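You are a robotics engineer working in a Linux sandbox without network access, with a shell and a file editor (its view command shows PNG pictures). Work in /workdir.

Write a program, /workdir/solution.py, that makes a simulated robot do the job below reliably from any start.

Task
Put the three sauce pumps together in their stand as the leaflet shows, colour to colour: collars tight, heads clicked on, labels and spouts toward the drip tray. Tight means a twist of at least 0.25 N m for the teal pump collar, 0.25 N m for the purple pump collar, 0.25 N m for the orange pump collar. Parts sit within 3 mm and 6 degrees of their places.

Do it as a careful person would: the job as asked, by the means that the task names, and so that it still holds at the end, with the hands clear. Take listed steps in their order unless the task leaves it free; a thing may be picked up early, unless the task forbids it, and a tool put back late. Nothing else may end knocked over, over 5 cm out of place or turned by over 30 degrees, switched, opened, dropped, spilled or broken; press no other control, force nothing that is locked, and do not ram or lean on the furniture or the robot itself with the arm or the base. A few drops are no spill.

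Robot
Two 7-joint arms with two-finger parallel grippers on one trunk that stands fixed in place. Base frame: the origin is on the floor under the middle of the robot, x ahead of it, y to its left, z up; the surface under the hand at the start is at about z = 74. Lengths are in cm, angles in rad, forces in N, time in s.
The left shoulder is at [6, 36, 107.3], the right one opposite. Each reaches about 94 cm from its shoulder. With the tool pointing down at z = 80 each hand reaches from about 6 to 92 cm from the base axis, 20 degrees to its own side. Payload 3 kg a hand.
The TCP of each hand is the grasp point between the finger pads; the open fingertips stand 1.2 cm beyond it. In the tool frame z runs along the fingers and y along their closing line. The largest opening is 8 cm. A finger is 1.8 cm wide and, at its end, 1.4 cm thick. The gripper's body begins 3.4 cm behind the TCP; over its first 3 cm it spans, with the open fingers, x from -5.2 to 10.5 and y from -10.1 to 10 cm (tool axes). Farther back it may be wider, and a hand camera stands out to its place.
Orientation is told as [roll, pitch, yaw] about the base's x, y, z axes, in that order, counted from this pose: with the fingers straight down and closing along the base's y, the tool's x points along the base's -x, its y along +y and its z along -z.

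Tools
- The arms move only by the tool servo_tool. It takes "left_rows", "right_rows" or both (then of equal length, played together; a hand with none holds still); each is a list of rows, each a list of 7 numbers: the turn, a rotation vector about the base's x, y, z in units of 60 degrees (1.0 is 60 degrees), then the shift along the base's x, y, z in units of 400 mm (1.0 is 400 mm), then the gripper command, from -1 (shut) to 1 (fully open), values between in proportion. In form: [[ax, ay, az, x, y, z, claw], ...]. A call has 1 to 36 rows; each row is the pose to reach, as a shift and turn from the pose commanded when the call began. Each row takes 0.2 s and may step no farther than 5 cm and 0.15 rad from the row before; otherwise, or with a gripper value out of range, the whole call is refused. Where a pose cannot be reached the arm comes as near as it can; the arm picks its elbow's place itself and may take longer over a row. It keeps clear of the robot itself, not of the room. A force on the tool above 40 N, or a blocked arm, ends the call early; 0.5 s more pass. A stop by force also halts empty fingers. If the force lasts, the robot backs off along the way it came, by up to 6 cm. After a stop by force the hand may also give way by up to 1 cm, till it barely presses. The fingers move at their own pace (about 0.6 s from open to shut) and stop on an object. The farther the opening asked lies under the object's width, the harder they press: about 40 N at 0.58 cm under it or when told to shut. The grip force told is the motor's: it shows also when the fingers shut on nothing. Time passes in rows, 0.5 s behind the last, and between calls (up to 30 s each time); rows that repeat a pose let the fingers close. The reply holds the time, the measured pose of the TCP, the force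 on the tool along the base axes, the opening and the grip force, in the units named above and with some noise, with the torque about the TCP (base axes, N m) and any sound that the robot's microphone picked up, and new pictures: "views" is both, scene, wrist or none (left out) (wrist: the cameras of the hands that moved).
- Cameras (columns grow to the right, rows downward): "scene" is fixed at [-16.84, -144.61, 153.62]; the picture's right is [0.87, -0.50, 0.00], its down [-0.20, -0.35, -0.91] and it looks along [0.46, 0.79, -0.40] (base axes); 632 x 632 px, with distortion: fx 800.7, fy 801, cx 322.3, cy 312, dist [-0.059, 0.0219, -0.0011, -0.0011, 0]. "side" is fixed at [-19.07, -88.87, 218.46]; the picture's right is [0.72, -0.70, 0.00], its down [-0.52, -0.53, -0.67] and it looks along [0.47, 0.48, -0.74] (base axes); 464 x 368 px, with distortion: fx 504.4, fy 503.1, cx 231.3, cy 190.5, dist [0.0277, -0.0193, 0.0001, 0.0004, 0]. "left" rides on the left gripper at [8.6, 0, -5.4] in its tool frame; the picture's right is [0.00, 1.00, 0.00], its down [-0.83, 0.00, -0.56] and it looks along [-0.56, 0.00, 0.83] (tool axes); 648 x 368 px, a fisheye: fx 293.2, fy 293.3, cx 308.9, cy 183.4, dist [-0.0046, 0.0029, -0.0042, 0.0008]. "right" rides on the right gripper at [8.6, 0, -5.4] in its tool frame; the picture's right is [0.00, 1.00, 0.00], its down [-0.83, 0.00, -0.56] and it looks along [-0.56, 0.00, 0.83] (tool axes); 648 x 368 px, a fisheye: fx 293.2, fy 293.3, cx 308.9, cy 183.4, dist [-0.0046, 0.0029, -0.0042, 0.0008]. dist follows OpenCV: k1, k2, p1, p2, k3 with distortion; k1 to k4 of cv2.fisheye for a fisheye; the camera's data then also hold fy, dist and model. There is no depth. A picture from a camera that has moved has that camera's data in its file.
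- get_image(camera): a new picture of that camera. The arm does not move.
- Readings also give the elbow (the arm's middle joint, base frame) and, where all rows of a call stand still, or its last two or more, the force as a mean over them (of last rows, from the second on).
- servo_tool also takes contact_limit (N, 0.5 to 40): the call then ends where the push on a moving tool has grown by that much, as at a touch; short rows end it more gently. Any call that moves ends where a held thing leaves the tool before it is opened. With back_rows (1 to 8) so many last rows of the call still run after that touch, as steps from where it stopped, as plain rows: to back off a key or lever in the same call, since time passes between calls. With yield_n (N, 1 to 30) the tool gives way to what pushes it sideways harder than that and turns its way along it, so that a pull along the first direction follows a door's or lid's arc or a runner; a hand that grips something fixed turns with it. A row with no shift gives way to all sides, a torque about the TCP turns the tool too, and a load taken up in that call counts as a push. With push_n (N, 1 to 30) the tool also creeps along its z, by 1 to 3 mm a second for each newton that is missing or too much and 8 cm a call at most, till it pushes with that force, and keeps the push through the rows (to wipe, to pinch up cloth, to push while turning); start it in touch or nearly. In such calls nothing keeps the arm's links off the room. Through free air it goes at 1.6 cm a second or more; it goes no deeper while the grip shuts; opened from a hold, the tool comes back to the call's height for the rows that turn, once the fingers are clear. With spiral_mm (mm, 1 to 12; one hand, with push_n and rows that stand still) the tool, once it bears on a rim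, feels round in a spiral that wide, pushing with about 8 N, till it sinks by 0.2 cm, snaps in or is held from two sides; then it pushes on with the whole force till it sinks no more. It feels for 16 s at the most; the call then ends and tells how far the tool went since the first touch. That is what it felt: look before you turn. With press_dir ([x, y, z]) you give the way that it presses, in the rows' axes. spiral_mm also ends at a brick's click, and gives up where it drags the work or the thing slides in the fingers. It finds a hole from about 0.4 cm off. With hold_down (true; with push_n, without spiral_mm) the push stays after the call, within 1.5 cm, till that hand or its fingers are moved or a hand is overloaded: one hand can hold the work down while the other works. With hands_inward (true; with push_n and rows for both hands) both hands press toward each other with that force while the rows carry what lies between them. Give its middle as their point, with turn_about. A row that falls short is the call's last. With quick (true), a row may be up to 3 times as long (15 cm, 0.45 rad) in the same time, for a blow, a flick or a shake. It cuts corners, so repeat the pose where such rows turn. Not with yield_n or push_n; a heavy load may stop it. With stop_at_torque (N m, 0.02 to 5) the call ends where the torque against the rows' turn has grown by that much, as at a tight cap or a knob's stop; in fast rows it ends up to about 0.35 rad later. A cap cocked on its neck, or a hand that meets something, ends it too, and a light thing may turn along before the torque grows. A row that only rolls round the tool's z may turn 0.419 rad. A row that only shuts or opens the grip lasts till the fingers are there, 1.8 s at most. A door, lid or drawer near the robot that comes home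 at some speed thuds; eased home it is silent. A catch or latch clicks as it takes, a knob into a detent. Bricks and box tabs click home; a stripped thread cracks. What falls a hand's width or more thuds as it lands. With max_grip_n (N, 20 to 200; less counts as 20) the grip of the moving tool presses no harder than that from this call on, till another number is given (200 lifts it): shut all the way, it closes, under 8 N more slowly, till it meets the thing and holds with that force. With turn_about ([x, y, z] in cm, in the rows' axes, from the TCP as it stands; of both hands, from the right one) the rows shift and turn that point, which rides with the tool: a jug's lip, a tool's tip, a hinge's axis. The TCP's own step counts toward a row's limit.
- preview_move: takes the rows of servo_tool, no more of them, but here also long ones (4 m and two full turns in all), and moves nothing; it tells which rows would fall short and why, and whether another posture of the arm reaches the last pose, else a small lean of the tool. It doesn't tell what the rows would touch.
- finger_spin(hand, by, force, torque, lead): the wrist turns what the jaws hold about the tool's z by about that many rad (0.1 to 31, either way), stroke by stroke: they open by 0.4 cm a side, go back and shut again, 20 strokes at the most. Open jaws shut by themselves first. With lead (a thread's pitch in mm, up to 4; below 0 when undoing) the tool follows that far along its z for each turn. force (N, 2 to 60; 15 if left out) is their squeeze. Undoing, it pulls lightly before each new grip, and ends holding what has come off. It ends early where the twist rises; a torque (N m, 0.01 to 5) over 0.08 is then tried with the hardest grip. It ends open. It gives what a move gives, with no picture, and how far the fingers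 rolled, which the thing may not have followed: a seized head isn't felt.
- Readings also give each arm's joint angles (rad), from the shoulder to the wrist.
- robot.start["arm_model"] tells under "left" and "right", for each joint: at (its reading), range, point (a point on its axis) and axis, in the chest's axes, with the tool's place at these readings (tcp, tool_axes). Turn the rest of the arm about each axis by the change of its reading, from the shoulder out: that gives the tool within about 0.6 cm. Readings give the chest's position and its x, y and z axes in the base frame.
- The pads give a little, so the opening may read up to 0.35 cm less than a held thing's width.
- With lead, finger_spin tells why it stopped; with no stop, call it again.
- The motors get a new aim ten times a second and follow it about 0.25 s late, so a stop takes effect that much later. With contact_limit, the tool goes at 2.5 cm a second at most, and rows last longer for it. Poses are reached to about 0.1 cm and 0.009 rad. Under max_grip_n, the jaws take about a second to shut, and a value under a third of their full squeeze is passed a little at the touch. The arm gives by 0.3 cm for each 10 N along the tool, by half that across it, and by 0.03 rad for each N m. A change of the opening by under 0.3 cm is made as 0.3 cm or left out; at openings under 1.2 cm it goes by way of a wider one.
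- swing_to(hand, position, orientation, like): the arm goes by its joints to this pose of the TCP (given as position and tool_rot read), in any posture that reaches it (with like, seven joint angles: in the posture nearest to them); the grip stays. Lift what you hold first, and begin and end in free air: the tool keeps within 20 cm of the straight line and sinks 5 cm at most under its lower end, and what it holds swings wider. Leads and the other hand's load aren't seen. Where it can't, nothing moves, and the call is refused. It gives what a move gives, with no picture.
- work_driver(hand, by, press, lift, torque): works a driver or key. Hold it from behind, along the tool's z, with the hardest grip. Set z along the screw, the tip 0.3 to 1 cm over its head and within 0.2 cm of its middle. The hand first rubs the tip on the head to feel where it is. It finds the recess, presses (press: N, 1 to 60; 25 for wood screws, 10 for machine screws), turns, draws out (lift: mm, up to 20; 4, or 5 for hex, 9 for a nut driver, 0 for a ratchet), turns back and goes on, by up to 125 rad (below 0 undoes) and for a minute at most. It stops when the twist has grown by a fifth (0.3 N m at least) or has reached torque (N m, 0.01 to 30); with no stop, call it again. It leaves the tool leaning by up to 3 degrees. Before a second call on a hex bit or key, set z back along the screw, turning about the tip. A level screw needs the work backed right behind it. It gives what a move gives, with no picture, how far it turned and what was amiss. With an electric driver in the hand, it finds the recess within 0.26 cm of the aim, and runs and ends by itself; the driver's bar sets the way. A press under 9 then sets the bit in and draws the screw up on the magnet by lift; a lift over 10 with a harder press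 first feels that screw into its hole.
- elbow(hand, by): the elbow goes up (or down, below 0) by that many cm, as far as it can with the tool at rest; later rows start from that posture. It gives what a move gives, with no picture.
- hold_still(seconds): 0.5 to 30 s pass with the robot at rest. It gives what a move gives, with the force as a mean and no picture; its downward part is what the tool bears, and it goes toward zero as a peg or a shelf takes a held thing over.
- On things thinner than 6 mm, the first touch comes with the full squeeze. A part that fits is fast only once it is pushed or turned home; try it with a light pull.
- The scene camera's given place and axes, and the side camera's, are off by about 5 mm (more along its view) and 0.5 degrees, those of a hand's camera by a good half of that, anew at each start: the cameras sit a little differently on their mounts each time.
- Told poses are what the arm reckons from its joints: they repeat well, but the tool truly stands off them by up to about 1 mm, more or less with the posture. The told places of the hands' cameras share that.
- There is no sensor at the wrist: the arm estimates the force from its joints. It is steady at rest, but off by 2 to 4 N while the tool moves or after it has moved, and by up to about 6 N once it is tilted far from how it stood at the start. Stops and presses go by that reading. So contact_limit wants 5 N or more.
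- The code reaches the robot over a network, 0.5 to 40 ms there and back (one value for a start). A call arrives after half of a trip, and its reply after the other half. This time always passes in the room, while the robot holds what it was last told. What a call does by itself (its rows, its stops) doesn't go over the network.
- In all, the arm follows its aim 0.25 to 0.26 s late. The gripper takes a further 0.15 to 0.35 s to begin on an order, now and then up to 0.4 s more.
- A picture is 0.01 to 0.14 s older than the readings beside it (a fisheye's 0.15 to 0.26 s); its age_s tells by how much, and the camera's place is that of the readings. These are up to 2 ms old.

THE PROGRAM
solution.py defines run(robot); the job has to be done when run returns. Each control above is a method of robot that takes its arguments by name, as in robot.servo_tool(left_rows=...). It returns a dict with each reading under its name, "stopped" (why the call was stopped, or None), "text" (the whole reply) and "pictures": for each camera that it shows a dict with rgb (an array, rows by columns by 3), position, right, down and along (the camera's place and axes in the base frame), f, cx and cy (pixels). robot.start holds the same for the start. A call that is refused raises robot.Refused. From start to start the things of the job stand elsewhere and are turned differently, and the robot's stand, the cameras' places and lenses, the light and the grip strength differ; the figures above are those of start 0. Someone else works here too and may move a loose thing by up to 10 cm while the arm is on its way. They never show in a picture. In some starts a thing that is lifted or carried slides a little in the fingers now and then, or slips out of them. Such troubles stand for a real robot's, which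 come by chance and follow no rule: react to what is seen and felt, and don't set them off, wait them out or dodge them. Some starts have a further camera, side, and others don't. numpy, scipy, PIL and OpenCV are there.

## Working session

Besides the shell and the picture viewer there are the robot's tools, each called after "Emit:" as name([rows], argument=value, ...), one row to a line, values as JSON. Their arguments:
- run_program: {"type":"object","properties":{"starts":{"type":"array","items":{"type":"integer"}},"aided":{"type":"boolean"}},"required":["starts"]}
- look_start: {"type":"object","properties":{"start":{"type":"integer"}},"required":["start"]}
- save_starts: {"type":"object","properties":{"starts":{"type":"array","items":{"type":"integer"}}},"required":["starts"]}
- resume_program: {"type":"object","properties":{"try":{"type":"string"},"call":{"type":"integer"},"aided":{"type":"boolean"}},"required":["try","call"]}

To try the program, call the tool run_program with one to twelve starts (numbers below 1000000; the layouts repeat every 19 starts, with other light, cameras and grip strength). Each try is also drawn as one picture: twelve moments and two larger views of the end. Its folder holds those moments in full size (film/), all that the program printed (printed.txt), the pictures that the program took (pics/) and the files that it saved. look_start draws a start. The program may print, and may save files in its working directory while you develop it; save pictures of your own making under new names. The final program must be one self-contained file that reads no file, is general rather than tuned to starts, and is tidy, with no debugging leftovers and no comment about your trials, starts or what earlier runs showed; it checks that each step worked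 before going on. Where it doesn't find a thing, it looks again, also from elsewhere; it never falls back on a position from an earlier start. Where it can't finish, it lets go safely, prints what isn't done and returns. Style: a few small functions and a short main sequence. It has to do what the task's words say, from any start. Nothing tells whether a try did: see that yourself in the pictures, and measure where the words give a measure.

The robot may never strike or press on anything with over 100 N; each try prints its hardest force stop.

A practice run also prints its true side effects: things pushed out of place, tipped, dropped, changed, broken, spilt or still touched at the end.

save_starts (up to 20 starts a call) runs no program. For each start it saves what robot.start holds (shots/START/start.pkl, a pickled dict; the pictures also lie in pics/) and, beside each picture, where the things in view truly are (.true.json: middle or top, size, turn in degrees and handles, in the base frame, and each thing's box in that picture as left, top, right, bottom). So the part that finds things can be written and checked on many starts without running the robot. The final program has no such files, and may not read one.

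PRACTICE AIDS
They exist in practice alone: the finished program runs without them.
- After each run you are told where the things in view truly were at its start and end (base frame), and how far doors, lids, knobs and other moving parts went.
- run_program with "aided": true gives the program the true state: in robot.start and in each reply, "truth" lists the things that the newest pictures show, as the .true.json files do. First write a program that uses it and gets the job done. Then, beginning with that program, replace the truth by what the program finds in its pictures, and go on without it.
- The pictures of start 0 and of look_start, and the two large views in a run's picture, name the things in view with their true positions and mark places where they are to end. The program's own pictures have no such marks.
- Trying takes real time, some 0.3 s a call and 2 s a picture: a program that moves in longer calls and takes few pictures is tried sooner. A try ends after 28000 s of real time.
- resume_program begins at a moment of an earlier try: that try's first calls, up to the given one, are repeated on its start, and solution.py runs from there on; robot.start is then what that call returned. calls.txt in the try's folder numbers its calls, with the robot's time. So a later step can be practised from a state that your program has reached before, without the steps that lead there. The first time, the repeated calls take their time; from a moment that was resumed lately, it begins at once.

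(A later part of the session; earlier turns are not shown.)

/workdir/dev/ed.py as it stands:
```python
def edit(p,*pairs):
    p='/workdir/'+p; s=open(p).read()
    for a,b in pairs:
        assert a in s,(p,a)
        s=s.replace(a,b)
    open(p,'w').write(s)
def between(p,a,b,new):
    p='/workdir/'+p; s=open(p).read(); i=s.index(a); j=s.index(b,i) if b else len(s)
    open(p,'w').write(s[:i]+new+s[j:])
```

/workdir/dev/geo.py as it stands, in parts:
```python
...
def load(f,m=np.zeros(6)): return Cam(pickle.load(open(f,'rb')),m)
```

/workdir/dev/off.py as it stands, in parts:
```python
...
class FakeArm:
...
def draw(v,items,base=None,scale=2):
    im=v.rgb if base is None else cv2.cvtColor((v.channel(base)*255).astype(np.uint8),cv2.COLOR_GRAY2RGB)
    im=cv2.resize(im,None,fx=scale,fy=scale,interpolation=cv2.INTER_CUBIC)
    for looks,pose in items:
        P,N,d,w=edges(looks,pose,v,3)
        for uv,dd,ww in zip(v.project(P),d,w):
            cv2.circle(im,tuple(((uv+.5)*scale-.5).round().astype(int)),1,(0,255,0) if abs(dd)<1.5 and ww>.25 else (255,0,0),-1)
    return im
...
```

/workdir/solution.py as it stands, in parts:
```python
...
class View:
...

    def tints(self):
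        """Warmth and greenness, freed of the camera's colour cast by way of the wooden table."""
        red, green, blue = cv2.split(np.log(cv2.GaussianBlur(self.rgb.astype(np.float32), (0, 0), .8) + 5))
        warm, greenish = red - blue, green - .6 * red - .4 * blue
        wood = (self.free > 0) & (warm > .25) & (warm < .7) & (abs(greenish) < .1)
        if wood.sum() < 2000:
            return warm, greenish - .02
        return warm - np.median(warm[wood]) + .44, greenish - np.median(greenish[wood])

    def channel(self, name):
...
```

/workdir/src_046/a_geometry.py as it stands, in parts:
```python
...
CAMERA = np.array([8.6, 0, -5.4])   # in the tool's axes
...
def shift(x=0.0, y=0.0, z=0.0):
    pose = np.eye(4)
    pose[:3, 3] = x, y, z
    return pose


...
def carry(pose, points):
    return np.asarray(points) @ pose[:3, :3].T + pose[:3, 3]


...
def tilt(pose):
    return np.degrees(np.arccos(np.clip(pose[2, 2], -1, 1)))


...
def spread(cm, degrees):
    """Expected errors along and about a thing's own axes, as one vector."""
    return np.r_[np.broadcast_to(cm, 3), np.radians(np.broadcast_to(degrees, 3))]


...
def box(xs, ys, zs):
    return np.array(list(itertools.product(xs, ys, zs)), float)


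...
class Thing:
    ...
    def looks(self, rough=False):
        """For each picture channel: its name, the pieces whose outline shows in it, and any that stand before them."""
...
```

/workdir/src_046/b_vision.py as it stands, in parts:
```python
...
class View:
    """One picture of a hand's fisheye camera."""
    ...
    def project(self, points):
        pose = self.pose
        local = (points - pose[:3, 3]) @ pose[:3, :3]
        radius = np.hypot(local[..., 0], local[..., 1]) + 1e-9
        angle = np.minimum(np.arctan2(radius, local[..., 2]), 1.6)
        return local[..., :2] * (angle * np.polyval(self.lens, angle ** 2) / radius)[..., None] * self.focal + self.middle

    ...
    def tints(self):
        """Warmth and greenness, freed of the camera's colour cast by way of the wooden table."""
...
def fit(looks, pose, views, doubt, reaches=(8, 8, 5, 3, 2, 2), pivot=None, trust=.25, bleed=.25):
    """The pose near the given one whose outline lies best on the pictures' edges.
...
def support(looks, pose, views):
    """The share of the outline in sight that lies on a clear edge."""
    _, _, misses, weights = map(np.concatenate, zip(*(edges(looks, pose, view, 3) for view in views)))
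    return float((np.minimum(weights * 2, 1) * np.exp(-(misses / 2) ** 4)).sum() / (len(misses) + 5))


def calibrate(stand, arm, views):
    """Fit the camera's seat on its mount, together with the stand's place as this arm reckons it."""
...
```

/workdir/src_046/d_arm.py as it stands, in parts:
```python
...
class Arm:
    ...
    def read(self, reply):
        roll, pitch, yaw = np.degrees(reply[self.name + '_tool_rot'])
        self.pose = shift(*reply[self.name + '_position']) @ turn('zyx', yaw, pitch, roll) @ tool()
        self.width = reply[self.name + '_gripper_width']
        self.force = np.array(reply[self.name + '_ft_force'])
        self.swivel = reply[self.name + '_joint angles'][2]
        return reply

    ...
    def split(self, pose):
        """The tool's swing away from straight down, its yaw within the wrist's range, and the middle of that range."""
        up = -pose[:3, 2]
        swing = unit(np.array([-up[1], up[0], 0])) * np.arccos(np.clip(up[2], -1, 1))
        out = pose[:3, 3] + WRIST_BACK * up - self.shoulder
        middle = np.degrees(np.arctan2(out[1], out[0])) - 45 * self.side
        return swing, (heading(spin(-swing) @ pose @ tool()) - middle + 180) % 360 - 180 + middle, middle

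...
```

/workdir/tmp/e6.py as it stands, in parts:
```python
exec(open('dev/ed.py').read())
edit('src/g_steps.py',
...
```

View /workdir/tmp/m240.png

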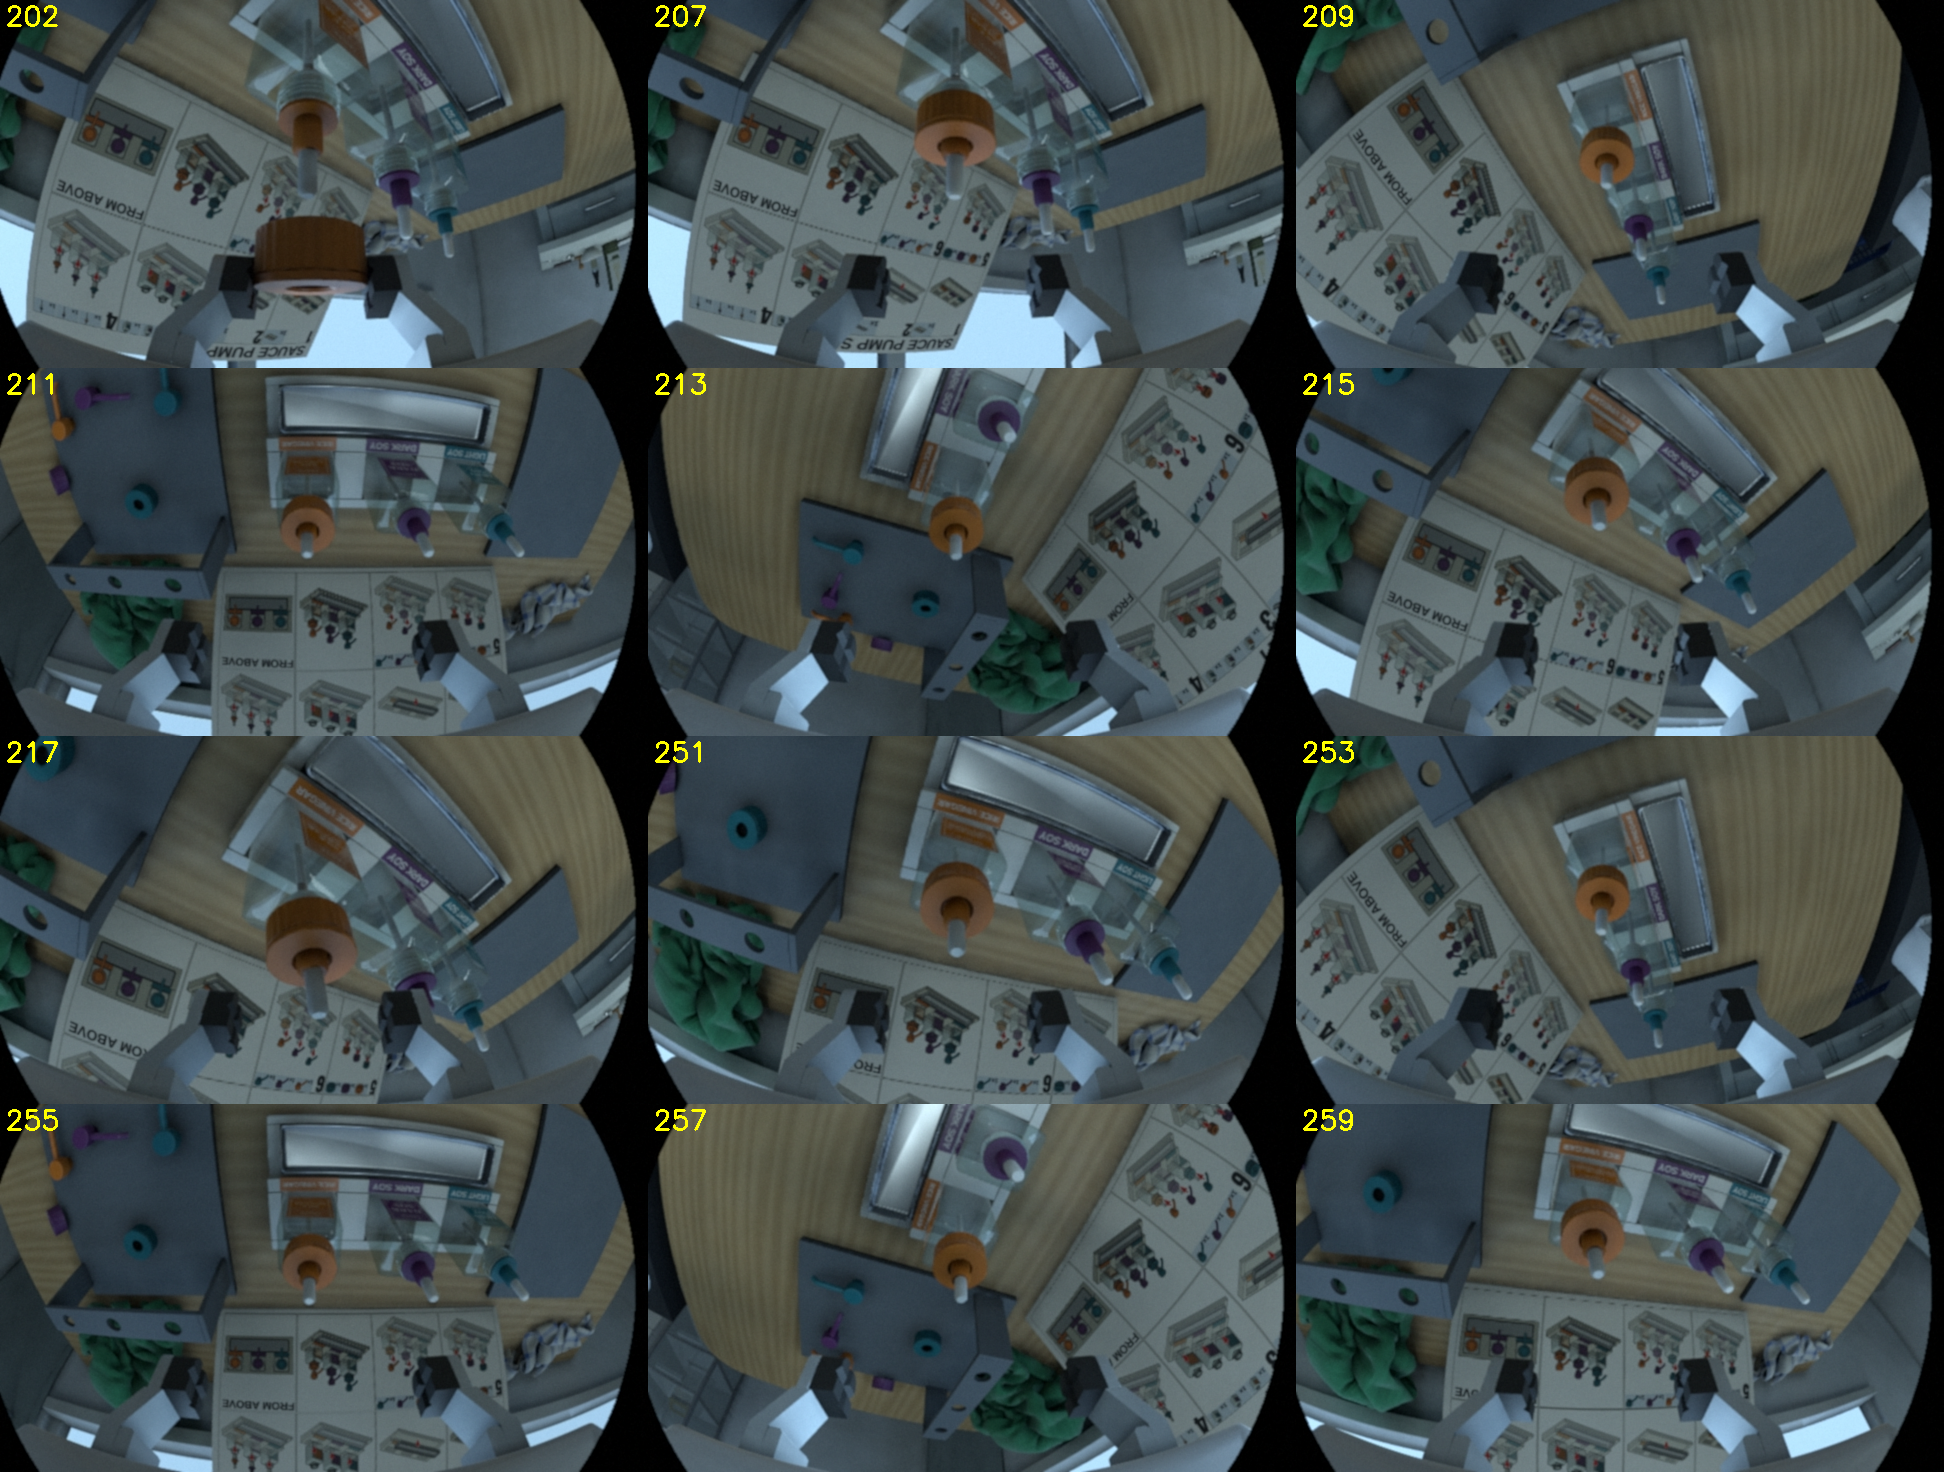

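```bash
cd /workdir && sed -n '241,276p;345,372p;426,496p' solution.py; grep -n "^FOUND" -A2 solution.py; cat dev/off.py | head -60; cat tmp/perch.py | head -40
```

```text
class View:
    """One picture of a hand's fisheye camera."""

    def __init__(self, picture, arm):
        self.arm = arm
        u, _, vt = np.linalg.svd(np.array([picture['right'], picture['down'], picture['along']], float).T)
        self.told = shift(*picture['position'])
        self.told[:3, :3] = u @ vt
        self.focal = np.array([picture['f'], picture['fy']])
        self.middle = np.array([picture['cx'], picture['cy']])
        self.lens = np.r_[picture['dist'][::-1], 1.0]
        self.rgb = np.asarray(picture['rgb'])
        self.channels = {}
        self.free = np.zeros(self.rgb.shape[:2], np.uint8)          # 1 where nothing stands in the way
        cv2.circle(self.free, tuple(int(v) for v in self.middle), int(1.07 * self.focal[0]), 1, -1)
        self.free = cv2.erode(self.free, RIM, borderValue=0).astype(np.float32)
        self.mask(arm.pose, fingers(arm.width) + PALM_FACE)

    @property
    def pose(self):
        return self.told @ self.arm.mount

    def project(self, points):
        pose = self.pose
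        local = (points - pose[:3, 3]) @ pose[:3, :3]
        radius = np.hypot(local[..., 0], local[..., 1]) + 1e-9
        angle = np.minimum(np.arctan2(radius, local[..., 2]), 1.6)
        return local[..., :2] * (angle * np.polyval(self.lens, angle ** 2) / radius)[..., None] * self.focal + self.middle

    def mask(self, pose, pieces):
        """Leave out what these pieces hide."""
        hidden = np.zeros(self.free.shape, np.uint8)
        for piece in pieces:
            cv2.fillConvexPoly(hidden, cv2.convexHull(self.project(carry(pose, piece)).astype(np.int32)), 1)
        self.free[cv2.dilate(hidden, RIM) > 0] = 0



def edges(looks, pose, view, reach):
    """Outline points, their normals per pixel, how far out the picture's edge lies, and how clear it is."""
    found = []
    steps = np.arange(-reach - 2, reach + 3.0)
    for name, pieces, *before in looks:
        points, normals = outline(pieces, before, pose, view)
        if not len(points) or pieces[0] is LABEL and not faces(pose, view):
            continue
        values, seen = view.sample(name, points[:, None] + steps[:, None] * normals[:, None])
        if name == 'glass':
            values = ndimage.uniform_filter1d(values, 3, axis=0)
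        fall = values[:, :-2] - values[:, 2:]
        fall = {'lines': 1.5 * (values[:, 1:-1] - values.min(1, keepdims=True)), 'grey': np.minimum(abs(fall) * 6, 1.5),
                'glass': fall * 2.5}.get(name, fall * 1.7)
        fall = fall * (seen[:, :-2] & seen[:, 2:])
        best = (fall * np.exp(-(steps[1:-1] / (reach + 1)) ** 2))[:, 1:-1].argmax(1) + 1
        before, peak, after = (fall[np.arange(len(best)), best + k] for k in (-1, 0, 1))
        fine = np.clip((after - before) / (2 * np.maximum(2 * peak - before - after, 1e-3)), -1, 1)
        keep = seen[:, reach:reach + 5].all(1)
        found.append(np.c_[points, normals / (normals ** 2).sum(1, keepdims=True), steps[best + 1] + fine,
                           np.clip(peak, 0, 1)][keep])
    found = np.concatenate(found or [np.zeros((0, 8))])
    return found[:, :3], found[:, 3:6], found[:, 6], found[:, 7]


def levers(frame, points, normals):
class Volume:
    """How much each cell of a box of space looks like one stuff, over all the pictures that show it."""

    def __init__(self, views, name, low, high, step):
        self.low, self.step, self.taken = np.asarray(low, float), step, []
        axes = [np.arange(a, b, step) for a, b in zip(low, high)]
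        self.points = np.stack(np.meshgrid(*axes, indexing='ij'), -1)
        total, count = 0.0, 0.0
        for view in views:
            values, seen = view.sample(name, self.points.reshape(len(axes[0]), -1, 3))
            total, count = total + values * seen, count + seen
        self.cells = (total / (np.maximum(count, min(3, len(views))) + .3)).reshape(self.points.shape[:3])

    def erase(self, thing, margin):
        local = carry(inverse(thing.pose), self.points)
        near = ((local > thing.solid.low - margin) & (local < thing.solid.high + margin)).all(-1)
        near[near] = thing.solid.distance(local[near]) < margin
        self.cells[near] = 0
        self.taken.append(thing)

    def vacant(self, points):
        """Whether the points lie, for the most part, outside the things that are known already."""
        return all((t.solid.distance(carry(inverse(t.pose), points)) < 0).mean() < .25 for t in self.taken)

    def match(self, solid, probes, weights, turns, size, count, highest):
        """Poses that fill the cells well, best first; their lowest point is at most that high over the table."""
        blob = ndimage.gaussian_filter(self.cells, size / self.step, mode='nearest')
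        blob -= .8 * ndimage.gaussian_filter(blob, np.array([2, 2, 0]) * size / self.step, mode='nearest')
        places = np.array(np.unravel_index(np.argsort(-blob, axis=None)[:12 * count], blob.shape)).T
        middle = probes[weights > 0].mean(0)
        pad = int(np.linalg.norm(probes - middle, axis=1).max() / self.step) + 2
        cells = np.pad(self.cells, pad)
        strides = np.array(cells.strides) // cells.itemsize
        found = []
        for index, turned in enumerate(turns):
            lowest = self.low[2] + places[:, 2] * self.step + carry(turned, solid.corners - middle)[:, 2].min() - TABLE
            chosen = places[(lowest > -1) & (lowest < highest)][:count]
            reach = np.rint(carry(turned, probes - middle) / self.step).astype(int) @ strides
            scores = cells.ravel()[((chosen + pad) @ strides)[:, None] + reach] @ weights
            found.append(np.c_[scores, np.full(len(chosen), index), self.low + chosen * self.step])
        found = np.concatenate(found)
        return (shift(*row[2:]) @ turns[int(row[1])] @ shift(*-middle) for row in found[np.argsort(-found[:, 0])[:20000]])


def probes_of(solid, step, skin, level=None):
    """Points inside a shape, which count for it, and points in a shell around it, which count against it."""
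    points = solid.lattice(step, 2 * skin)
    if level:
        points[:, 2] = level
    distance = solid.distance(points)
    inside, around = points[distance < 0], points[(distance > skin) & (distance < 2 * skin)]
    inside, around = (p[np.random.default_rng(0).permutation(len(p))[:120]] for p in (inside, around))
    return np.r_[inside, around], np.r_[np.full(len(inside), 1 / len(inside)), np.full(len(around), -.7 / len(around))]


def tipped(tilts, rolls):
    """Turns that tip a thing over each way by each tilt, rolled about its own axis."""
    return [turn('zyz', a, t, r) for t in tilts for a in range(0, 360, 12 if t > 45 else 40) for r in rolls]


RIM_PROBES = np.r_[box([-2.3, 2.3], np.arange(-10, 10.1, 1), [1.4]), box(np.arange(-2, 2.1, .5), [-11, 11], [1.4])]
SEARCH = {  # cell size, probes with their weights, upright headings, other turns, blur and number of the places tried
    'stand': (.7, probes_of(SOLIDS['stand'], 1, 1, 1.3), range(0, 360, 5), [], 4, 3000),
    'tray': (.4, (RIM_PROBES, np.full(len(RIM_PROBES), 1 / len(RIM_PROBES))), range(0, 180, 3),
             [turn('zxy', a, *t) for a in range(0, 180, 3) for t in ((-6, 0), (6, 0), (0, -14), (0, 14))], 2.5, 9000),
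    'bottle': (.7, probes_of(SOLIDS['bottle'], .7, .7), range(0, 90, 10), tipped((5, 30, 65, 90), (0, 45)), 2, 1500),
    'collar': (.4, probes_of(SOLIDS['collar'], .35, .5), [0], tipped((5, 30, 60, 90), [0]), .8, 500),
    'head': (.35, probes_of(SOLIDS['head'], .25, .5), range(0, 360, 6),
             tipped((90,), (90, 270)) + tipped((10, 170), (0, 180)), 1, 900),
    'tube': (.35, probes_of(Solid(BOSS), .2, .4), [0], tipped((5, 45, 90), [0]), .5, 600)}

782:FOUND = {'stand': .55, 'tray': .5, 'bottle': .48, 'tube': .45, 'collar': .62, 'head': .62}
783-
784-
import pickle,sys,time,glob
for f in sorted(glob.glob('/workdir/src/[abc]_*.py')): exec(compile(open(f).read(),f,'exec'))
sys.path.insert(0,'/workdir'); from tools import tile
np.set_printoptions(precision=2,suppress=True,linewidth=220)
class FakeArm:
    def __init__(s): s.mount=np.eye(4)
def mkview(p,arm):
    arm.pose=shift(*p['p']); arm.pose[:3,:3]=p['R']; arm.width=p['width']
    v=View(p,arm); v.tag=p.get('tag'); return v
def survey(s):
    P=pickle.load(open(f'/workdir/data/survey{s}.pkl','rb'))
    arms={'left':FakeArm(),'right':FakeArm()}
    T={}
    for p in P:
        for t in p['truth']: T[t['name']]=t
    return [mkview(p,arms[p['hand']]) for p in P],arms,T
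NAMES={'bottle':'{} tasting bottle','collar':'{} pump collar','head':'{} pump head','tube':'{} pump tube','tray':'steel drip tray','stand':'pump stand'}
MID={'bottle':[0,0,5.4],'collar':[0,0,1],'head':[-2.35,0,1.3],'tube':[0,0,-2.4],'tray':[0,0,.8],'stand':[0,0,1.5]}
def true_pose(T,kind,colour=None):
    t=T[NAMES[kind].format(colour)]
    return shift(*t['centre'])@turn('z',t['yaw']+90)@shift(*-np.array(MID[kind])), t['tilt']
def draw(v,items,base=None,scale=2):
    im=v.rgb if base is None else cv2.cvtColor((v.channel(base)*255).astype(np.uint8),cv2.COLOR_GRAY2RGB)
    im=cv2.resize(im,None,fx=scale,fy=scale,interpolation=cv2.INTER_CUBIC)
    for looks,pose in items:
        P,N,d,w=edges(looks,pose,v,3)
        for uv,dd,ww in zip(v.project(P),d,w):
            cv2.circle(im,tuple(((uv+.5)*scale-.5).round().astype(int)),1,(0,255,0) if abs(dd)<1.5 and ww>.25 else (255,0,0),-1)
    return im
def loadv(folder,ns,arms=None,use_mount=False):
    """views saved by the dev hooks"""
    arms=arms or {'left':FakeArm(),'right':FakeArm()}; V=[]
    for n in ns:
        p=pickle.load(open(f'{folder}/v/{n:03d}.pkl','rb')); p['rgb']=cv2.imdecode(p['png'],1)
        v=mkview(p,arms[p['hand']]); v.n=n; v.p=p; v.T={t['name']:t for t in (p['truth'] or [])}; V.append(v)
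        if use_mount: v.arm.mount=p['mount']
    return V,arms
exec(open('/workdir/dev/off.py').read())
import re
rows=[]
for folder in sorted(glob.glob('/workdir/runs/02[69]_start*')):
    L=open(folder+'/log.txt').read().split('\n')
    for i,l in enumerate(L[:-6]):
        m=re.search(r' v(\d+)    let go .*\] \[([^\]]*)\] yaw (\S+) tilt',l); m2=re.search(r'seat (\w+) (collar|head)',L[i+1])
        if m and m2:
            c=np.array(m.group(2).split(),float)
            if c[2]<84: continue
            n=int(m.group(1)); colour,kind=m2.groups()
            V,arms=loadv(folder,[n,n+1,n+2],use_mount=True)
            th=Thing(kind,colour,shift(*c)@turn('z',float(m.group(3)))@shift(*-np.array(MID[kind])))
            t=V[-1].T[NAMES[kind].format(colour)]
            out=[]
            for meth in range(3):
                p=th.pose
                for k in (2,3):
                    p=refine(th,p,V[:k],reaches=(5,3,2,2))[1] if meth==0 else fit(th.looks(),p,V[:k],spread([.3,.3,.15],[1.5,1.5,6]) if meth==1 else spread([.3,.3,.06],[.7,.7,6]),(5,3,2,2))
                out+=[*(carry(p,MID[kind])-t['centre']),tilt(p)]
            rows.append(out); print(folder[-12:],n,kind,np.array(out),c-t['centre'],t['tilt'])
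rows=np.array(rows); print(np.sqrt((rows**2).mean(0))); print(abs(rows).max(0))
```

```bash
cd /workdir && cat > tmp/c240.py <<'E'
exec(open('/workdir/dev/off.py').read())
import json,os
def loadpic(f,arm,width=8):
    j=json.load(open(f)); j['rgb']=cv2.imread(f[:-4]+'png')[...,::-1].copy()
    if 'f' not in j: j['f']=j['fx']
    cam=shift(*j['position']); cam[:3,:3]=np.array([j['right'],j['down'],j['along']]).T
    rel=shift(*CAMERA); rel[:3,:3]=np.array([[0,1,0],[-.83,0,-.56],[-.56,0,.83]]).T
    arm.pose=cam@np.linalg.inv(rel); arm.width=width
    return View(j,arm)
if __name__=='__main__':
    arm=FakeArm()
    V=[loadpic(f'runs/049_start240/pics/{n}_right.json',arm) for n in (242,244,246,285,287,290,292)]
    st=Thing('stand',pose=shift(67,1,74)); calibrate(st,arm,V)
    th=Thing('collar','orange',shift(70.05,-7.5,84.4))
    tiles=[]
    for v in V:
        red, green, blue = cv2.split(np.log(cv2.GaussianBlur(v.rgb.astype(np.float32), (0, 0), .8) + 5))
        w0,g0=red-blue,green-.6*red-.4*blue
        wood=(v.free>0)&(w0>.25)&(w0<.7)&(abs(g0)<.1)
        w,g=v.tints(); 
        uv=v.project(carry(th.pose,np.array([[1.3,0,2],[0,1.3,2],[0,-1.3,2],[-1.97,0,1]]))).round().astype(int)
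        p=fit(th.looks(),th.pose,[v],spread(1,15))
        print('wood',wood.sum(),np.median(w0[wood]).round(2),np.median(g0[wood]).round(3),'collar warm',w[uv[:,1],uv[:,0]],'green',g[uv[:,1],uv[:,0]],'support',round(support(th.looks(),p,[v]),2))
        c=uv.mean(0).astype(int); 
        im=draw(v,[(th.looks(),p)],'orange',2)[2*c[1]-100:2*c[1]+100,2*c[0]-100:2*c[0]+100]
        im2=cv2.resize(v.rgb,None,fx=2,fy=2)[2*c[1]-100:2*c[1]+100,2*c[0]-100:2*c[0]+100]
        tiles.append(np.vstack([im,im2]))
    for S in (V[:3],V[4:]):
        p=fit(th.looks(),th.pose,S,spread(1,15)); print(p[:3,3],tilt(p),support(th.looks(),p,S))
    cv2.imwrite('tmp/a.png',np.hstack(tiles)[...,::-1])
E
python tmp/c240.py
```

```text
wood 8540 0.26 0.075 collar warm [1.   0.46 1.07 0.23] green [-0.09 -0.1  -0.06 -0.05] support 0.8
wood 3994 0.43 -0.033 collar warm [-0.1   0.55  0.49  0.77] green [ 0.09 -0.03 -0.03  0.04] support 0.33
wood 5277 0.26 0.079 collar warm [1.12 1.15 0.27 0.57] green [-0.05 -0.03 -0.06 -0.07] support 0.79
wood 5338 0.45 -0.02 collar warm [-0.14  0.5   0.46  0.83] green [ 0.06 -0.03 -0.02  0.  ] support 0.32
wood 8473 0.26 0.075 collar warm [1.01 0.66 1.04 0.45] green [-0.09 -0.11 -0.08 -0.08] support 0.8
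wood 3720 0.43 -0.032 collar warm [-0.15  0.54  0.45  1.07] green [ 0.1  -0.03 -0.03  0.07] support 0.32
wood 4932 0.26 0.078 collar warm [1.04 1.13 0.31 0.62] green [-0.07 -0.02 -0.06 -0.1 ] support 0.79
[70.11 -7.37 85.22] 10.22913118398949 0.641961886797338
[70.11 -7.39 84.46] 10.61188593344368 0.640386004161155
```

View /workdir/tmp/a.png

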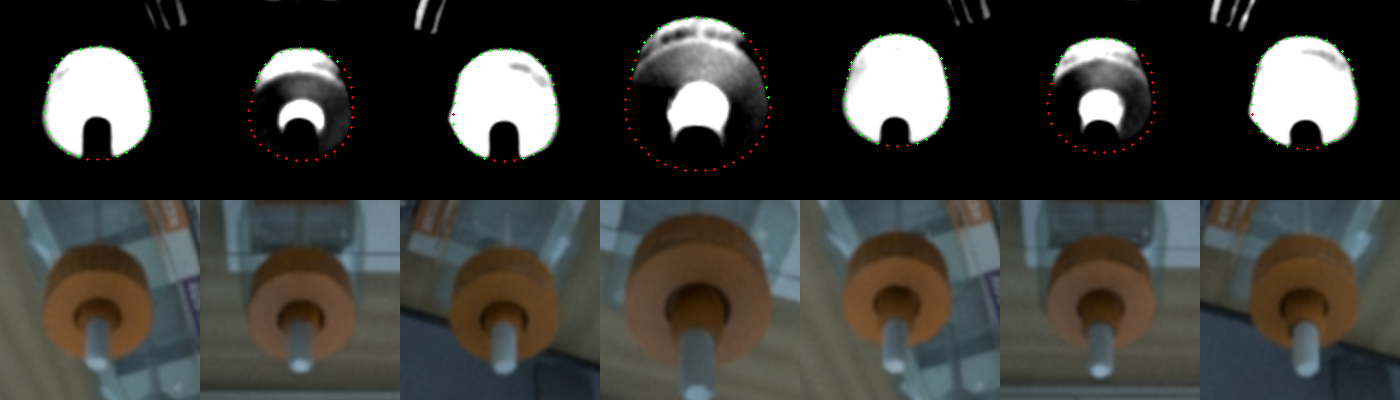

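```bash
cd /workdir && nproc && cat > tmp/wood.py <<'E'
exec(open('/workdir/tmp/c240.py').read().split("if __name__")[0])
from multiprocessing import Pool
cv2.setNumThreads(1)
def raw(v):
    red, green, blue = cv2.split(np.log(cv2.GaussianBlur(v.rgb.astype(np.float32), (0, 0), .8) + 5))
    return red-blue,green-.6*red-.4*blue
def one(folder):
    out=[]
    for hand in ('left','right'):
        fs=sorted(glob.glob(f'{folder}/pics/*_{hand}.json'),key=lambda f:int(os.path.basename(f).split('_')[0]))
        rows=[]
        for f in fs[:4]+fs[4::9]:
            v=loadpic(f,FakeArm()); w0,g0=raw(v)
            wood=(v.free>0)&(w0>.25)&(w0<.7)&(abs(g0)<.1)
            P=box(np.arange(38,47,1.),np.arange(-20,21,1.),[74]); uv=v.project(P).round().astype(int)
            ok=(uv[:,0]>=0)&(uv[:,0]<648)&(uv[:,1]>=0)&(uv[:,1]<368); uv=uv[ok]; uv=uv[v.free[uv[:,1],uv[:,0]]>0]
            geo=(np.median(w0[uv[:,1],uv[:,0]]),np.median(g0[uv[:,1],uv[:,0]])) if len(uv)>30 else (np.nan,np.nan)
            rows.append([wood.sum(),*( (np.median(w0[wood]),np.median(g0[wood])) if wood.sum()>2000 else (.44,.02)),*geo])
        r=np.array(rows,float)
        out.append(f'{hand[0]} first {r[0,1]:.2f} est {r[:,1].min():.2f}-{r[:,1].max():.2f} g {np.median(r[:,2]):+.3f} n {int(np.median(r[:,0])):6d} geo {np.nanmin(r[:,3]):.2f} {np.nanmedian(r[:,3]):.2f} {np.nanmax(r[:,3]):.2f} g {np.nanmedian(r[:,4]):+.3f}')
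    return folder[-12:]+' '+' | '.join(out)
if __name__=='__main__':
    import warnings; warnings.simplefilter('ignore')
    with Pool(4) as p:
        for l in p.imap(one,sorted(glob.glob('runs/04[679]_start*'))): print(l)
E
time python tmp/wood.py 2>&1 | grep -v Warn
```

```text
2
046_start200 l first 0.45 est 0.40-0.46 g +0.018 n  81465 geo 0.45 0.49 0.51 g +0.023 | r first 0.42 est 0.37-0.46 g +0.019 n  71935 geo 0.47 0.49 0.49 g +0.024
046_start201 l first 0.48 est 0.44-0.49 g +0.005 n  75637 geo 0.51 0.54 0.55 g +0.009 | r first 0.47 est 0.41-0.50 g +0.014 n  62840 geo 0.50 0.53 0.55 g +0.019
046_start202 l first 0.48 est 0.45-0.51 g +0.020 n  74404 geo 0.52 0.54 0.55 g +0.024 | r first 0.49 est 0.44-0.52 g +0.011 n  78293 geo 0.53 0.55 0.56 g +0.014
046_start203 l first 0.39 est 0.36-0.42 g +0.042 n  70400 geo 0.41 0.43 0.45 g +0.046 | r first 0.42 est 0.41-0.47 g +0.021 n  64934 geo 0.49 0.50 0.51 g +0.026
046_start204 l first 0.28 est 0.27-0.30 g +0.051 n  50363 geo 0.24 0.26 0.30 g +0.052 | r first 0.39 est 0.38-0.41 g +0.021 n  62970 geo 0.42 0.42 0.44 g +0.023
046_start205 l first 0.38 est 0.33-0.39 g +0.021 n  77973 geo 0.40 0.42 0.44 g +0.026 | r first 0.36 est 0.34-0.40 g +0.009 n  73652 geo 0.38 0.42 0.42 g +0.013
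046_start206 l first 0.38 est 0.34-0.38 g +0.029 n  76335 geo 0.35 0.41 0.42 g +0.035 | r first 0.39 est 0.37-0.45 g +0.022 n  56468 geo 0.42 0.45 0.46 g +0.025
046_start207 l first 0.33 est 0.30-0.35 g +0.047 n  52133 geo 0.35 0.37 0.38 g +0.054 | r first 0.40 est 0.40-0.43 g +0.033 n  60158 geo 0.45 0.47 0.48 g +0.039
046_start208 l first 0.37 est 0.34-0.39 g +0.030 n  69649 geo 0.39 0.41 0.42 g +0.036 | r first 0.40 est 0.40-0.44 g +0.024 n  62102 geo 0.47 0.48 0.48 g +0.031
046_start209 l first 0.42 est 0.39-0.43 g +0.015 n  80792 geo 0.45 0.45 0.46 g +0.020 | r first 0.37 est 0.36-0.39 g +0.021 n  63773 geo -0.14 0.41 0.42 g +0.024
046_start210 l first 0.39 est 0.35-0.39 g +0.034 n  77372 geo 0.40 0.42 0.44 g +0.039 | r first 0.40 est 0.37-0.44 g +0.028 n  69291 geo 0.42 0.46 0.48 g +0.033
046_start211 l first 0.35 est 0.30-0.37 g +0.047 n  81257 geo 0.38 0.39 0.41 g +0.051 | r first 0.51 est 0.49-0.55 g -0.003 n  83442 geo 0.53 0.57 0.58 g +0.001
047_start212 l first 0.34 est 0.28-0.38 g +0.029 n  76564 geo 0.31 0.37 0.39 g +0.033 | r first 0.38 est 0.35-0.41 g +0.016 n  85673 geo 0.38 0.42 0.43 g +0.020
047_start213 l first 0.41 est 0.39-0.44 g +0.031 n  79556 geo 0.46 0.46 0.47 g +0.033 | r first 0.43 est 0.41-0.47 g +0.010 n  74910 geo 0.44 0.48 0.49 g +0.013
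047_start214 l first 0.36 est 0.32-0.38 g +0.035 n  73726 geo 0.38 0.40 0.41 g +0.038 | r first 0.41 est 0.36-0.44 g +0.033 n  67650 geo 0.42 0.45 0.48 g +0.038
047_start215 l first 0.47 est 0.39-0.48 g +0.007 n  75871 geo 0.50 0.50 0.52 g +0.012 | r first 0.40 est 0.36-0.45 g +0.037 n  66659 geo 0.35 0.48 0.49 g +0.041
047_start216 l first 0.42 est 0.39-0.47 g +0.015 n  80726 geo 0.45 0.47 0.49 g +0.021 | r first 0.34 est 0.32-0.40 g +0.027 n  64955 geo 0.35 0.43 0.45 g +0.036
047_start217 l first 0.38 est 0.38-0.42 g +0.036 n  67873 geo 0.43 0.45 0.47 g +0.042 | r first 0.42 est 0.41-0.48 g +0.018 n  67015 geo 0.45 0.50 0.51 g +0.024
047_start218 l first 0.45 est 0.41-0.46 g +0.031 n  81337 geo 0.46 0.48 0.51 g +0.035 | r first 0.39 est 0.30-0.43 g +0.054 n  63013 geo 0.45 0.46 0.47 g +0.058
047_start226 l first 0.43 est 0.36-0.45 g +0.034 n  65428 geo 0.44 0.47 0.48 g +0.038 | r first 0.40 est 0.37-0.43 g +0.028 n  60533 geo 0.42 0.46 0.46 g +0.032
047_start231 l first 0.42 est 0.38-0.43 g +0.023 n  82102 geo 0.44 0.47 0.49 g +0.028 | r first 0.32 est 0.29-0.35 g +0.016 n  55152 geo 0.33 0.36 0.37 g +0.019
047_start234 l first 0.45 est 0.41-0.46 g +0.005 n  82410 geo 0.47 0.49 0.51 g +0.010 | r first 0.41 est 0.37-0.45 g +0.012 n  77485 geo 0.37 0.46 0.48 g +0.015
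047_start235 l first 0.38 est 0.32-0.40 g +0.035 n  73413 geo 0.39 0.42 0.44 g +0.041 | r first 0.40 est 0.36-0.44 g +0.020 n  64496 geo 0.42 0.43 0.45 g +0.024
047_start237 l first 0.38 est 0.35-0.39 g +0.041 n  76086 geo 0.40 0.41 0.44 g +0.046 | r first 0.33 est 0.28-0.37 g +0.042 n  57165 geo 0.35 0.38 0.39 g +0.046
049_start240 l first 0.35 est 0.33-0.39 g +0.027 n  79450 geo 0.34 0.41 0.42 g +0.031 | r first 0.26 est 0.26-0.46 g +0.076 n   3488 geo 0.17 0.22 0.23 g +0.076
049_start241 l first 0.47 est 0.44-0.48 g +0.018 n  77728 geo 0.46 0.53 0.55 g +0.022 | r first 0.41 est 0.37-0.45 g +0.015 n  65745 geo 0.44 0.47 0.48 g +0.022
049_start242 l first 0.48 est 0.42-0.49 g +0.022 n  80456 geo 0.49 0.50 0.53 g +0.026 | r first 0.39 est 0.36-0.41 g +0.024 n  75573 geo 0.34 0.43 0.44 g +0.027
049_start243 l first 0.47 est 0.41-0.49 g +0.033 n  79200 geo 0.49 0.52 0.53 g +0.038 | r first 0.44 est 0.39-0.48 g +0.036 n  72284 geo 0.49 0.51 0.52 g +0.038
049_start244 l first 0.43 est 0.39-0.44 g +0.021 n  68563 geo 0.46 0.48 0.49 g +0.025 | r first 0.43 est 0.39-0.47 g +0.017 n  77074 geo 0.41 0.46 0.50 g +0.020
049_start245 l first 0.35 est 0.32-0.36 g +0.018 n  76516 geo 0.36 0.37 0.39 g +0.022 | r first 0.34 est 0.32-0.36 g +0.027 n  64264 geo 0.36 0.39 0.39 g +0.029
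049_start246 l first 0.38 est 0.36-0.39 g +0.036 n  77937 geo 0.37 0.43 0.44 g +0.042 | r first 0.36 est 0.35-0.40 g +0.045 n  74098 geo 0.38 0.41 0.41 g +0.051
049_start247 l first 0.40 est 0.39-0.44 g +0.026 n  63787 geo 0.44 0.48 0.49 g +0.033 | r first 0.43 est 0.39-0.44 g +0.012 n  60243 geo -0.15 0.48 0.50 g +0.019
049_start250 l first 0.39 est 0.36-0.41 g +0.029 n  82541 geo 0.41 0.43 0.45 g +0.034 | r first 0.29 est 0.29-0.34 g +0.030 n  56413 geo 0.32 0.35 0.38 g +0.037
049_start253 l first 0.36 est 0.34-0.38 g +0.032 n  65788 geo 0.39 0.41 0.42 g +0.040 | r first 0.40 est 0.38-0.44 g +0.032 n  73890 geo 0.37 0.45 0.46 g +0.036
049_start254 l first 0.41 est 0.40-0.46 g +0.041 n  73319 geo 0.44 0.47 0.48 g +0.045 | r first 0.40 est 0.37-0.43 g +0.037 n  78063 geo 0.42 0.44 0.45 g +0.040
049_start256 l first 0.34 est 0.30-0.35 g +0.039 n  59370 geo 0.34 0.38 0.40 g +0.043 | r first 0.44 est 0.40-0.47 g +0.024 n  74638 geo 0.47 0.50 0.51 g +0.028
real	0m6.158s
user	0m10.046s
sys	0m1.144s
```

```bash
cd /workdir && cp -r src src_049 && sed -n '640,664p' solution.py && python - <<'E'
exec(open('dev/ed.py').read())
import glob
f=[p for p in glob.glob('src/*.py') if 'def tints' in open(p).read()][0]; print(f)
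edit(f,("""        wood = (self.free > 0) & (warm > .25) & (warm < .7) & (abs(greenish) < .1)
        if wood.sum() < 2000:
            return warm, greenish - .02
        return warm - np.median(warm[wood]) + .44, greenish - np.median(greenish[wood])
""","""        if self.arm.wood is None:                                   # in a hand's first picture, the table is the warmest part
            table = (self.free > 0) & (warm > np.percentile(warm[self.free > 0], 65))
            self.arm.wood = np.median(warm[table]), np.median(greenish[table])
        warm, greenish = warm - self.arm.wood[0], greenish - self.arm.wood[1]
        wood = (self.free > 0) & (warm > -.18) & (warm < .25) & (abs(greenish) < .09)
        if wood.sum() < 2000:
            return warm + .46, greenish
        return warm - np.median(warm[wood]) + .44, greenish - np.median(greenish[wood])
"""))
E
sed -i 's/def __init__(s): s.mount=np.eye(4)$/def __init__(s): s.mount=np.eye(4); s.wood=None/' dev/off.py
cat > tmp/wood2.py <<'E'
exec(open('/workdir/tmp/c240.py').read().split("if __name__")[0])
from multiprocessing import Pool
cv2.setNumThreads(1)
def raw(v):
    red, green, blue = cv2.split(np.log(cv2.GaussianBlur(v.rgb.astype(np.float32), (0, 0), .8) + 5))
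    return red-blue,green-.6*red-.4*blue
def one(folder):
    out=[]
    for hand in ('left','right'):
        fs=sorted(glob.glob(f'{folder}/pics/*_{hand}.json'),key=lambda f:int(os.path.basename(f).split('_')[0]))
        if len(fs)<5: return folder
        rows=[]; arm=FakeArm()
        for f in fs[1:4]+fs[4::5]:
            v=loadpic(f,arm); w0,g0=raw(v)
            wood=(v.free>0)&(w0>.25)&(w0<.7)&(abs(g0)<.1)
            old=(np.median(w0[wood]),np.median(g0[wood])) if wood.sum()>2000 else (.44,.02)
            w,g=v.tints(); new=((w0-w)[0,0]+.44,(g0-g)[0,0])
            rows.append([*old,*new])
        r=np.array(rows,float); d=r[:,2:]-r[:,:2]
        out.append(f'{hand[0]} ref {arm.wood[0]:.2f} {arm.wood[1]:+.3f} new {r[:,2].min():.2f}-{np.median(r[:,2]):.2f}-{r[:,2].max():.2f} diff {d[:,0].min():+.3f} {d[:,0].max():+.3f} g {abs(d[:,1]).max():.3f}')
    return folder[-12:]+' '+' | '.join(out)
if __name__=='__main__':
    with Pool(2) as p:
        for l in p.imap(one,sorted(glob.glob('runs/04[679]_start*'))): print(l)
E
time python tmp/wood2.py
```

```text
class Arm:
    def __init__(self, robot, name):
        self.robot, self.name, self.side = robot, name, 1 if name == 'left' else -1
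        self.shoulder = np.array([6, 36 * self.side, 107.3])
        self.home = shift(45, 48 * self.side, 105) @ tool()
        self.mount = np.eye(4)          # the camera's true seat, from its told one
        self.stand = None               # the stand's pose as this arm reckons it
        self.opening = 8.0              # the opening asked of the fingers
        self.lead = 3.0                 # how far it has to back off along its fingers before it goes up
        self.missed = []                # poses that the arm has failed to get to
        self.wound = False              # whether its joints may be at their ends
        self.load = None
        self.read(robot.start)

    def read(self, reply):
        roll, pitch, yaw = np.degrees(reply[self.name + '_tool_rot'])
        self.pose = shift(*reply[self.name + '_position']) @ turn('zyx', yaw, pitch, roll) @ tool()
        self.width = reply[self.name + '_gripper_width']
        self.force = np.array(reply[self.name + '_ft_force'])
        self.swivel = reply[self.name + '_joint angles'][2]
        return reply

    def look(self):
        return View(self.robot.get_image(camera=self.name)['pictures'][self.name], self)

src/b_vision.py
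046_start200 l ref 0.48 +0.019 new 0.38-0.45-0.49 diff +0.001 +0.005 g 0.000 | r ref 0.43 +0.019 new 0.39-0.42-0.45 diff -0.001 +0.000 g 0.000
046_start201 l ref 0.49 +0.003 new 0.44-0.48-0.52 diff +0.000 +0.006 g 0.000 | r ref 0.49 +0.016 new 0.41-0.47-0.51 diff +0.002 +0.019 g 0.001
046_start202 l ref 0.50 +0.018 new 0.45-0.49-0.50 diff +0.002 +0.010 g 0.000 | r ref 0.51 +0.012 new 0.43-0.49-0.53 diff +0.001 +0.032 g 0.000
046_start203 l ref 0.40 +0.040 new 0.36-0.39-0.41 diff -0.007 -0.001 g 0.000 | r ref 0.43 +0.023 new 0.39-0.42-0.48 diff -0.002 +0.000 g 0.000
046_start204 l ref 0.28 +0.049 new 0.24-0.26-0.27 diff -0.037 -0.017 g 0.003 | r ref 0.40 +0.022 new 0.35-0.39-0.42 diff -0.003 -0.000 g 0.000
046_start205 l ref 0.40 +0.022 new 0.33-0.38-0.40 diff -0.009 -0.000 g 0.000 | r ref 0.36 +0.009 new 0.33-0.37-0.39 diff -0.012 -0.002 g 0.001
046_start206 l ref 0.39 +0.029 new 0.29-0.38-0.39 diff -0.015 -0.001 g 0.001 | r ref 0.38 +0.021 new 0.36-0.40-0.43 diff -0.006 -0.002 g 0.001
046_start207 l ref 0.30 +0.046 new 0.29-0.32-0.34 diff -0.019 -0.002 g 0.001 | r ref 0.40 +0.037 new 0.38-0.41-0.44 diff -0.005 -0.001 g 0.001
046_start208 l ref 0.38 +0.029 new 0.34-0.36-0.39 diff -0.005 -0.001 g 0.000 | r ref 0.40 +0.027 new 0.39-0.42-0.44 diff -0.003 -0.001 g 0.000
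046_start209 l ref 0.43 +0.016 new 0.39-0.43-0.44 diff -0.000 +0.000 g 0.000 | r ref 0.37 +0.022 new 0.33-0.36-0.39 diff -0.006 -0.001 g 0.001
046_start210 l ref 0.40 +0.035 new 0.33-0.37-0.41 diff -0.006 -0.001 g 0.000 | r ref 0.42 +0.030 new 0.30-0.40-0.45 diff -0.005 -0.000 g 0.001
046_start211 l ref 0.38 +0.047 new 0.33-0.35-0.37 diff -0.025 -0.001 g 0.001 | r ref 0.53 -0.002 new 0.50-0.52-0.56 diff +0.002 +0.012 g 0.001
047_start212 l ref 0.35 +0.029 new 0.31-0.34-0.39 diff -0.019 -0.001 g 0.001 | r ref 0.39 +0.019 new 0.31-0.39-0.42 diff -0.010 -0.001 g 0.002
047_start213 l ref 0.38 +0.026 new 0.39-0.43-0.45 diff -0.006 -0.000 g 0.000 | r ref 0.44 +0.011 new 0.36-0.42-0.46 diff -0.002 +0.003 g 0.000
047_start214 l ref 0.37 +0.034 new 0.33-0.36-0.39 diff -0.004 -0.001 g 0.000 | r ref 0.43 +0.036 new 0.37-0.42-0.44 diff -0.002 -0.000 g 0.000
047_start215 l ref 0.50 +0.008 new 0.39-0.47-0.49 diff +0.001 +0.024 g 0.002 | r ref 0.40 +0.038 new 0.36-0.41-0.46 diff -0.010 -0.000 g 0.001
047_start216 l ref 0.44 +0.015 new 0.35-0.42-0.47 diff -0.000 +0.003 g 0.000 | r ref 0.34 +0.024 new 0.30-0.36-0.39 diff -0.043 -0.001 g 0.007
047_start217 l ref 0.38 +0.033 new 0.37-0.40-0.42 diff -0.007 -0.001 g 0.000 | r ref 0.42 +0.017 new 0.38-0.43-0.47 diff -0.004 -0.000 g 0.000
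047_start218 l ref 0.48 +0.031 new 0.39-0.44-0.46 diff +0.001 +0.009 g 0.001 | r ref 0.40 +0.053 new 0.36-0.39-0.43 diff -0.011 -0.001 g 0.001
047_start226 l ref 0.45 +0.034 new 0.37-0.42-0.44 diff -0.002 +0.001 g 0.001 | r ref 0.41 +0.030 new 0.35-0.38-0.43 diff -0.017 -0.001 g 0.001
047_start231 l ref 0.42 +0.019 new 0.39-0.42-0.45 diff -0.004 -0.000 g 0.000 | r ref 0.33 +0.018 new 0.24-0.30-0.34 diff -0.045 -0.004 g 0.002
047_start234 l ref 0.47 +0.006 new 0.38-0.44-0.46 diff +0.001 +0.008 g 0.001 | r ref 0.43 +0.012 new 0.37-0.41-0.44 diff -0.003 -0.000 g 0.000
047_start235 l ref 0.38 +0.035 new 0.33-0.38-0.43 diff -0.010 -0.000 g 0.002 | r ref 0.41 +0.021 new 0.36-0.41-0.43 diff -0.003 -0.001 g 0.000
047_start237 l ref 0.39 +0.041 new 0.32-0.37-0.39 diff -0.008 -0.001 g 0.001 | r ref 0.33 +0.042 new 0.31-0.33-0.36 diff -0.023 -0.003 g 0.001
049_start240 l ref 0.33 +0.022 new 0.33-0.36-0.37 diff -0.013 -0.002 g 0.001 | r ref 0.19 +0.075 new 0.14-0.18-0.22 diff -0.345 -0.041 g 0.104
049_start241 l ref 0.48 +0.016 new 0.44-0.48-0.49 diff +0.000 +0.004 g 0.000 | r ref 0.42 +0.016 new 0.37-0.41-0.45 diff -0.002 -0.000 g 0.000
049_start242 l ref 0.50 +0.023 new 0.44-0.47-0.49 diff +0.001 +0.008 g 0.001 | r ref 0.41 +0.025 new 0.35-0.38-0.41 diff -0.006 -0.000 g 0.001
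049_start243 l ref 0.49 +0.031 new 0.44-0.47-0.49 diff +0.001 +0.007 g 0.000 | r ref 0.46 +0.037 new 0.39-0.44-0.48 diff -0.000 +0.012 g 0.001
049_start244 l ref 0.44 +0.018 new 0.36-0.42-0.43 diff -0.000 +0.001 g 0.000 | r ref 0.45 +0.020 new 0.38-0.43-0.49 diff +0.000 +0.002 g 0.001
049_start245 l ref 0.36 +0.018 new 0.30-0.34-0.36 diff -0.018 -0.001 g 0.000 | r ref 0.35 +0.028 new 0.31-0.34-0.36 diff -0.013 -0.002 g 0.001
049_start246 l ref 0.38 +0.035 new 0.36-0.38-0.40 diff -0.005 -0.001 g 0.000 | r ref 0.37 +0.048 new 0.35-0.37-0.40 diff -0.007 -0.000 g 0.001
049_start247 l ref 0.38 +0.025 new 0.36-0.40-0.44 diff -0.009 -0.002 g 0.000 | r ref 0.44 +0.015 new 0.36-0.41-0.46 diff +0.000 +0.003 g 0.001
049_start250 l ref 0.41 +0.029 new 0.34-0.38-0.41 diff -0.008 -0.000 g 0.001 | r ref 0.27 +0.027 new 0.23-0.31-0.34 diff -0.058 -0.004 g 0.007
049_start253 l ref 0.37 +0.031 new 0.29-0.36-0.38 diff -0.017 -0.001 g 0.002 | r ref 0.41 +0.031 new 0.37-0.41-0.44 diff -0.005 -0.000 g 0.001
049_start254 l ref 0.40 +0.039 new 0.35-0.41-0.46 diff -0.011 -0.000 g 0.002 | r ref 0.43 +0.040 new 0.38-0.41-0.43 diff -0.003 +0.000 g 0.001
049_start256 l ref 0.32 +0.036 new 0.29-0.32-0.35 diff -0.023 -0.007 g 0.001 | r ref 0.46 +0.027 new 0.41-0.45-0.47 diff +0.001 +0.003 g 0.001
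real	0m9.808s
user	0m15.814s
sys	0m1.972s
```

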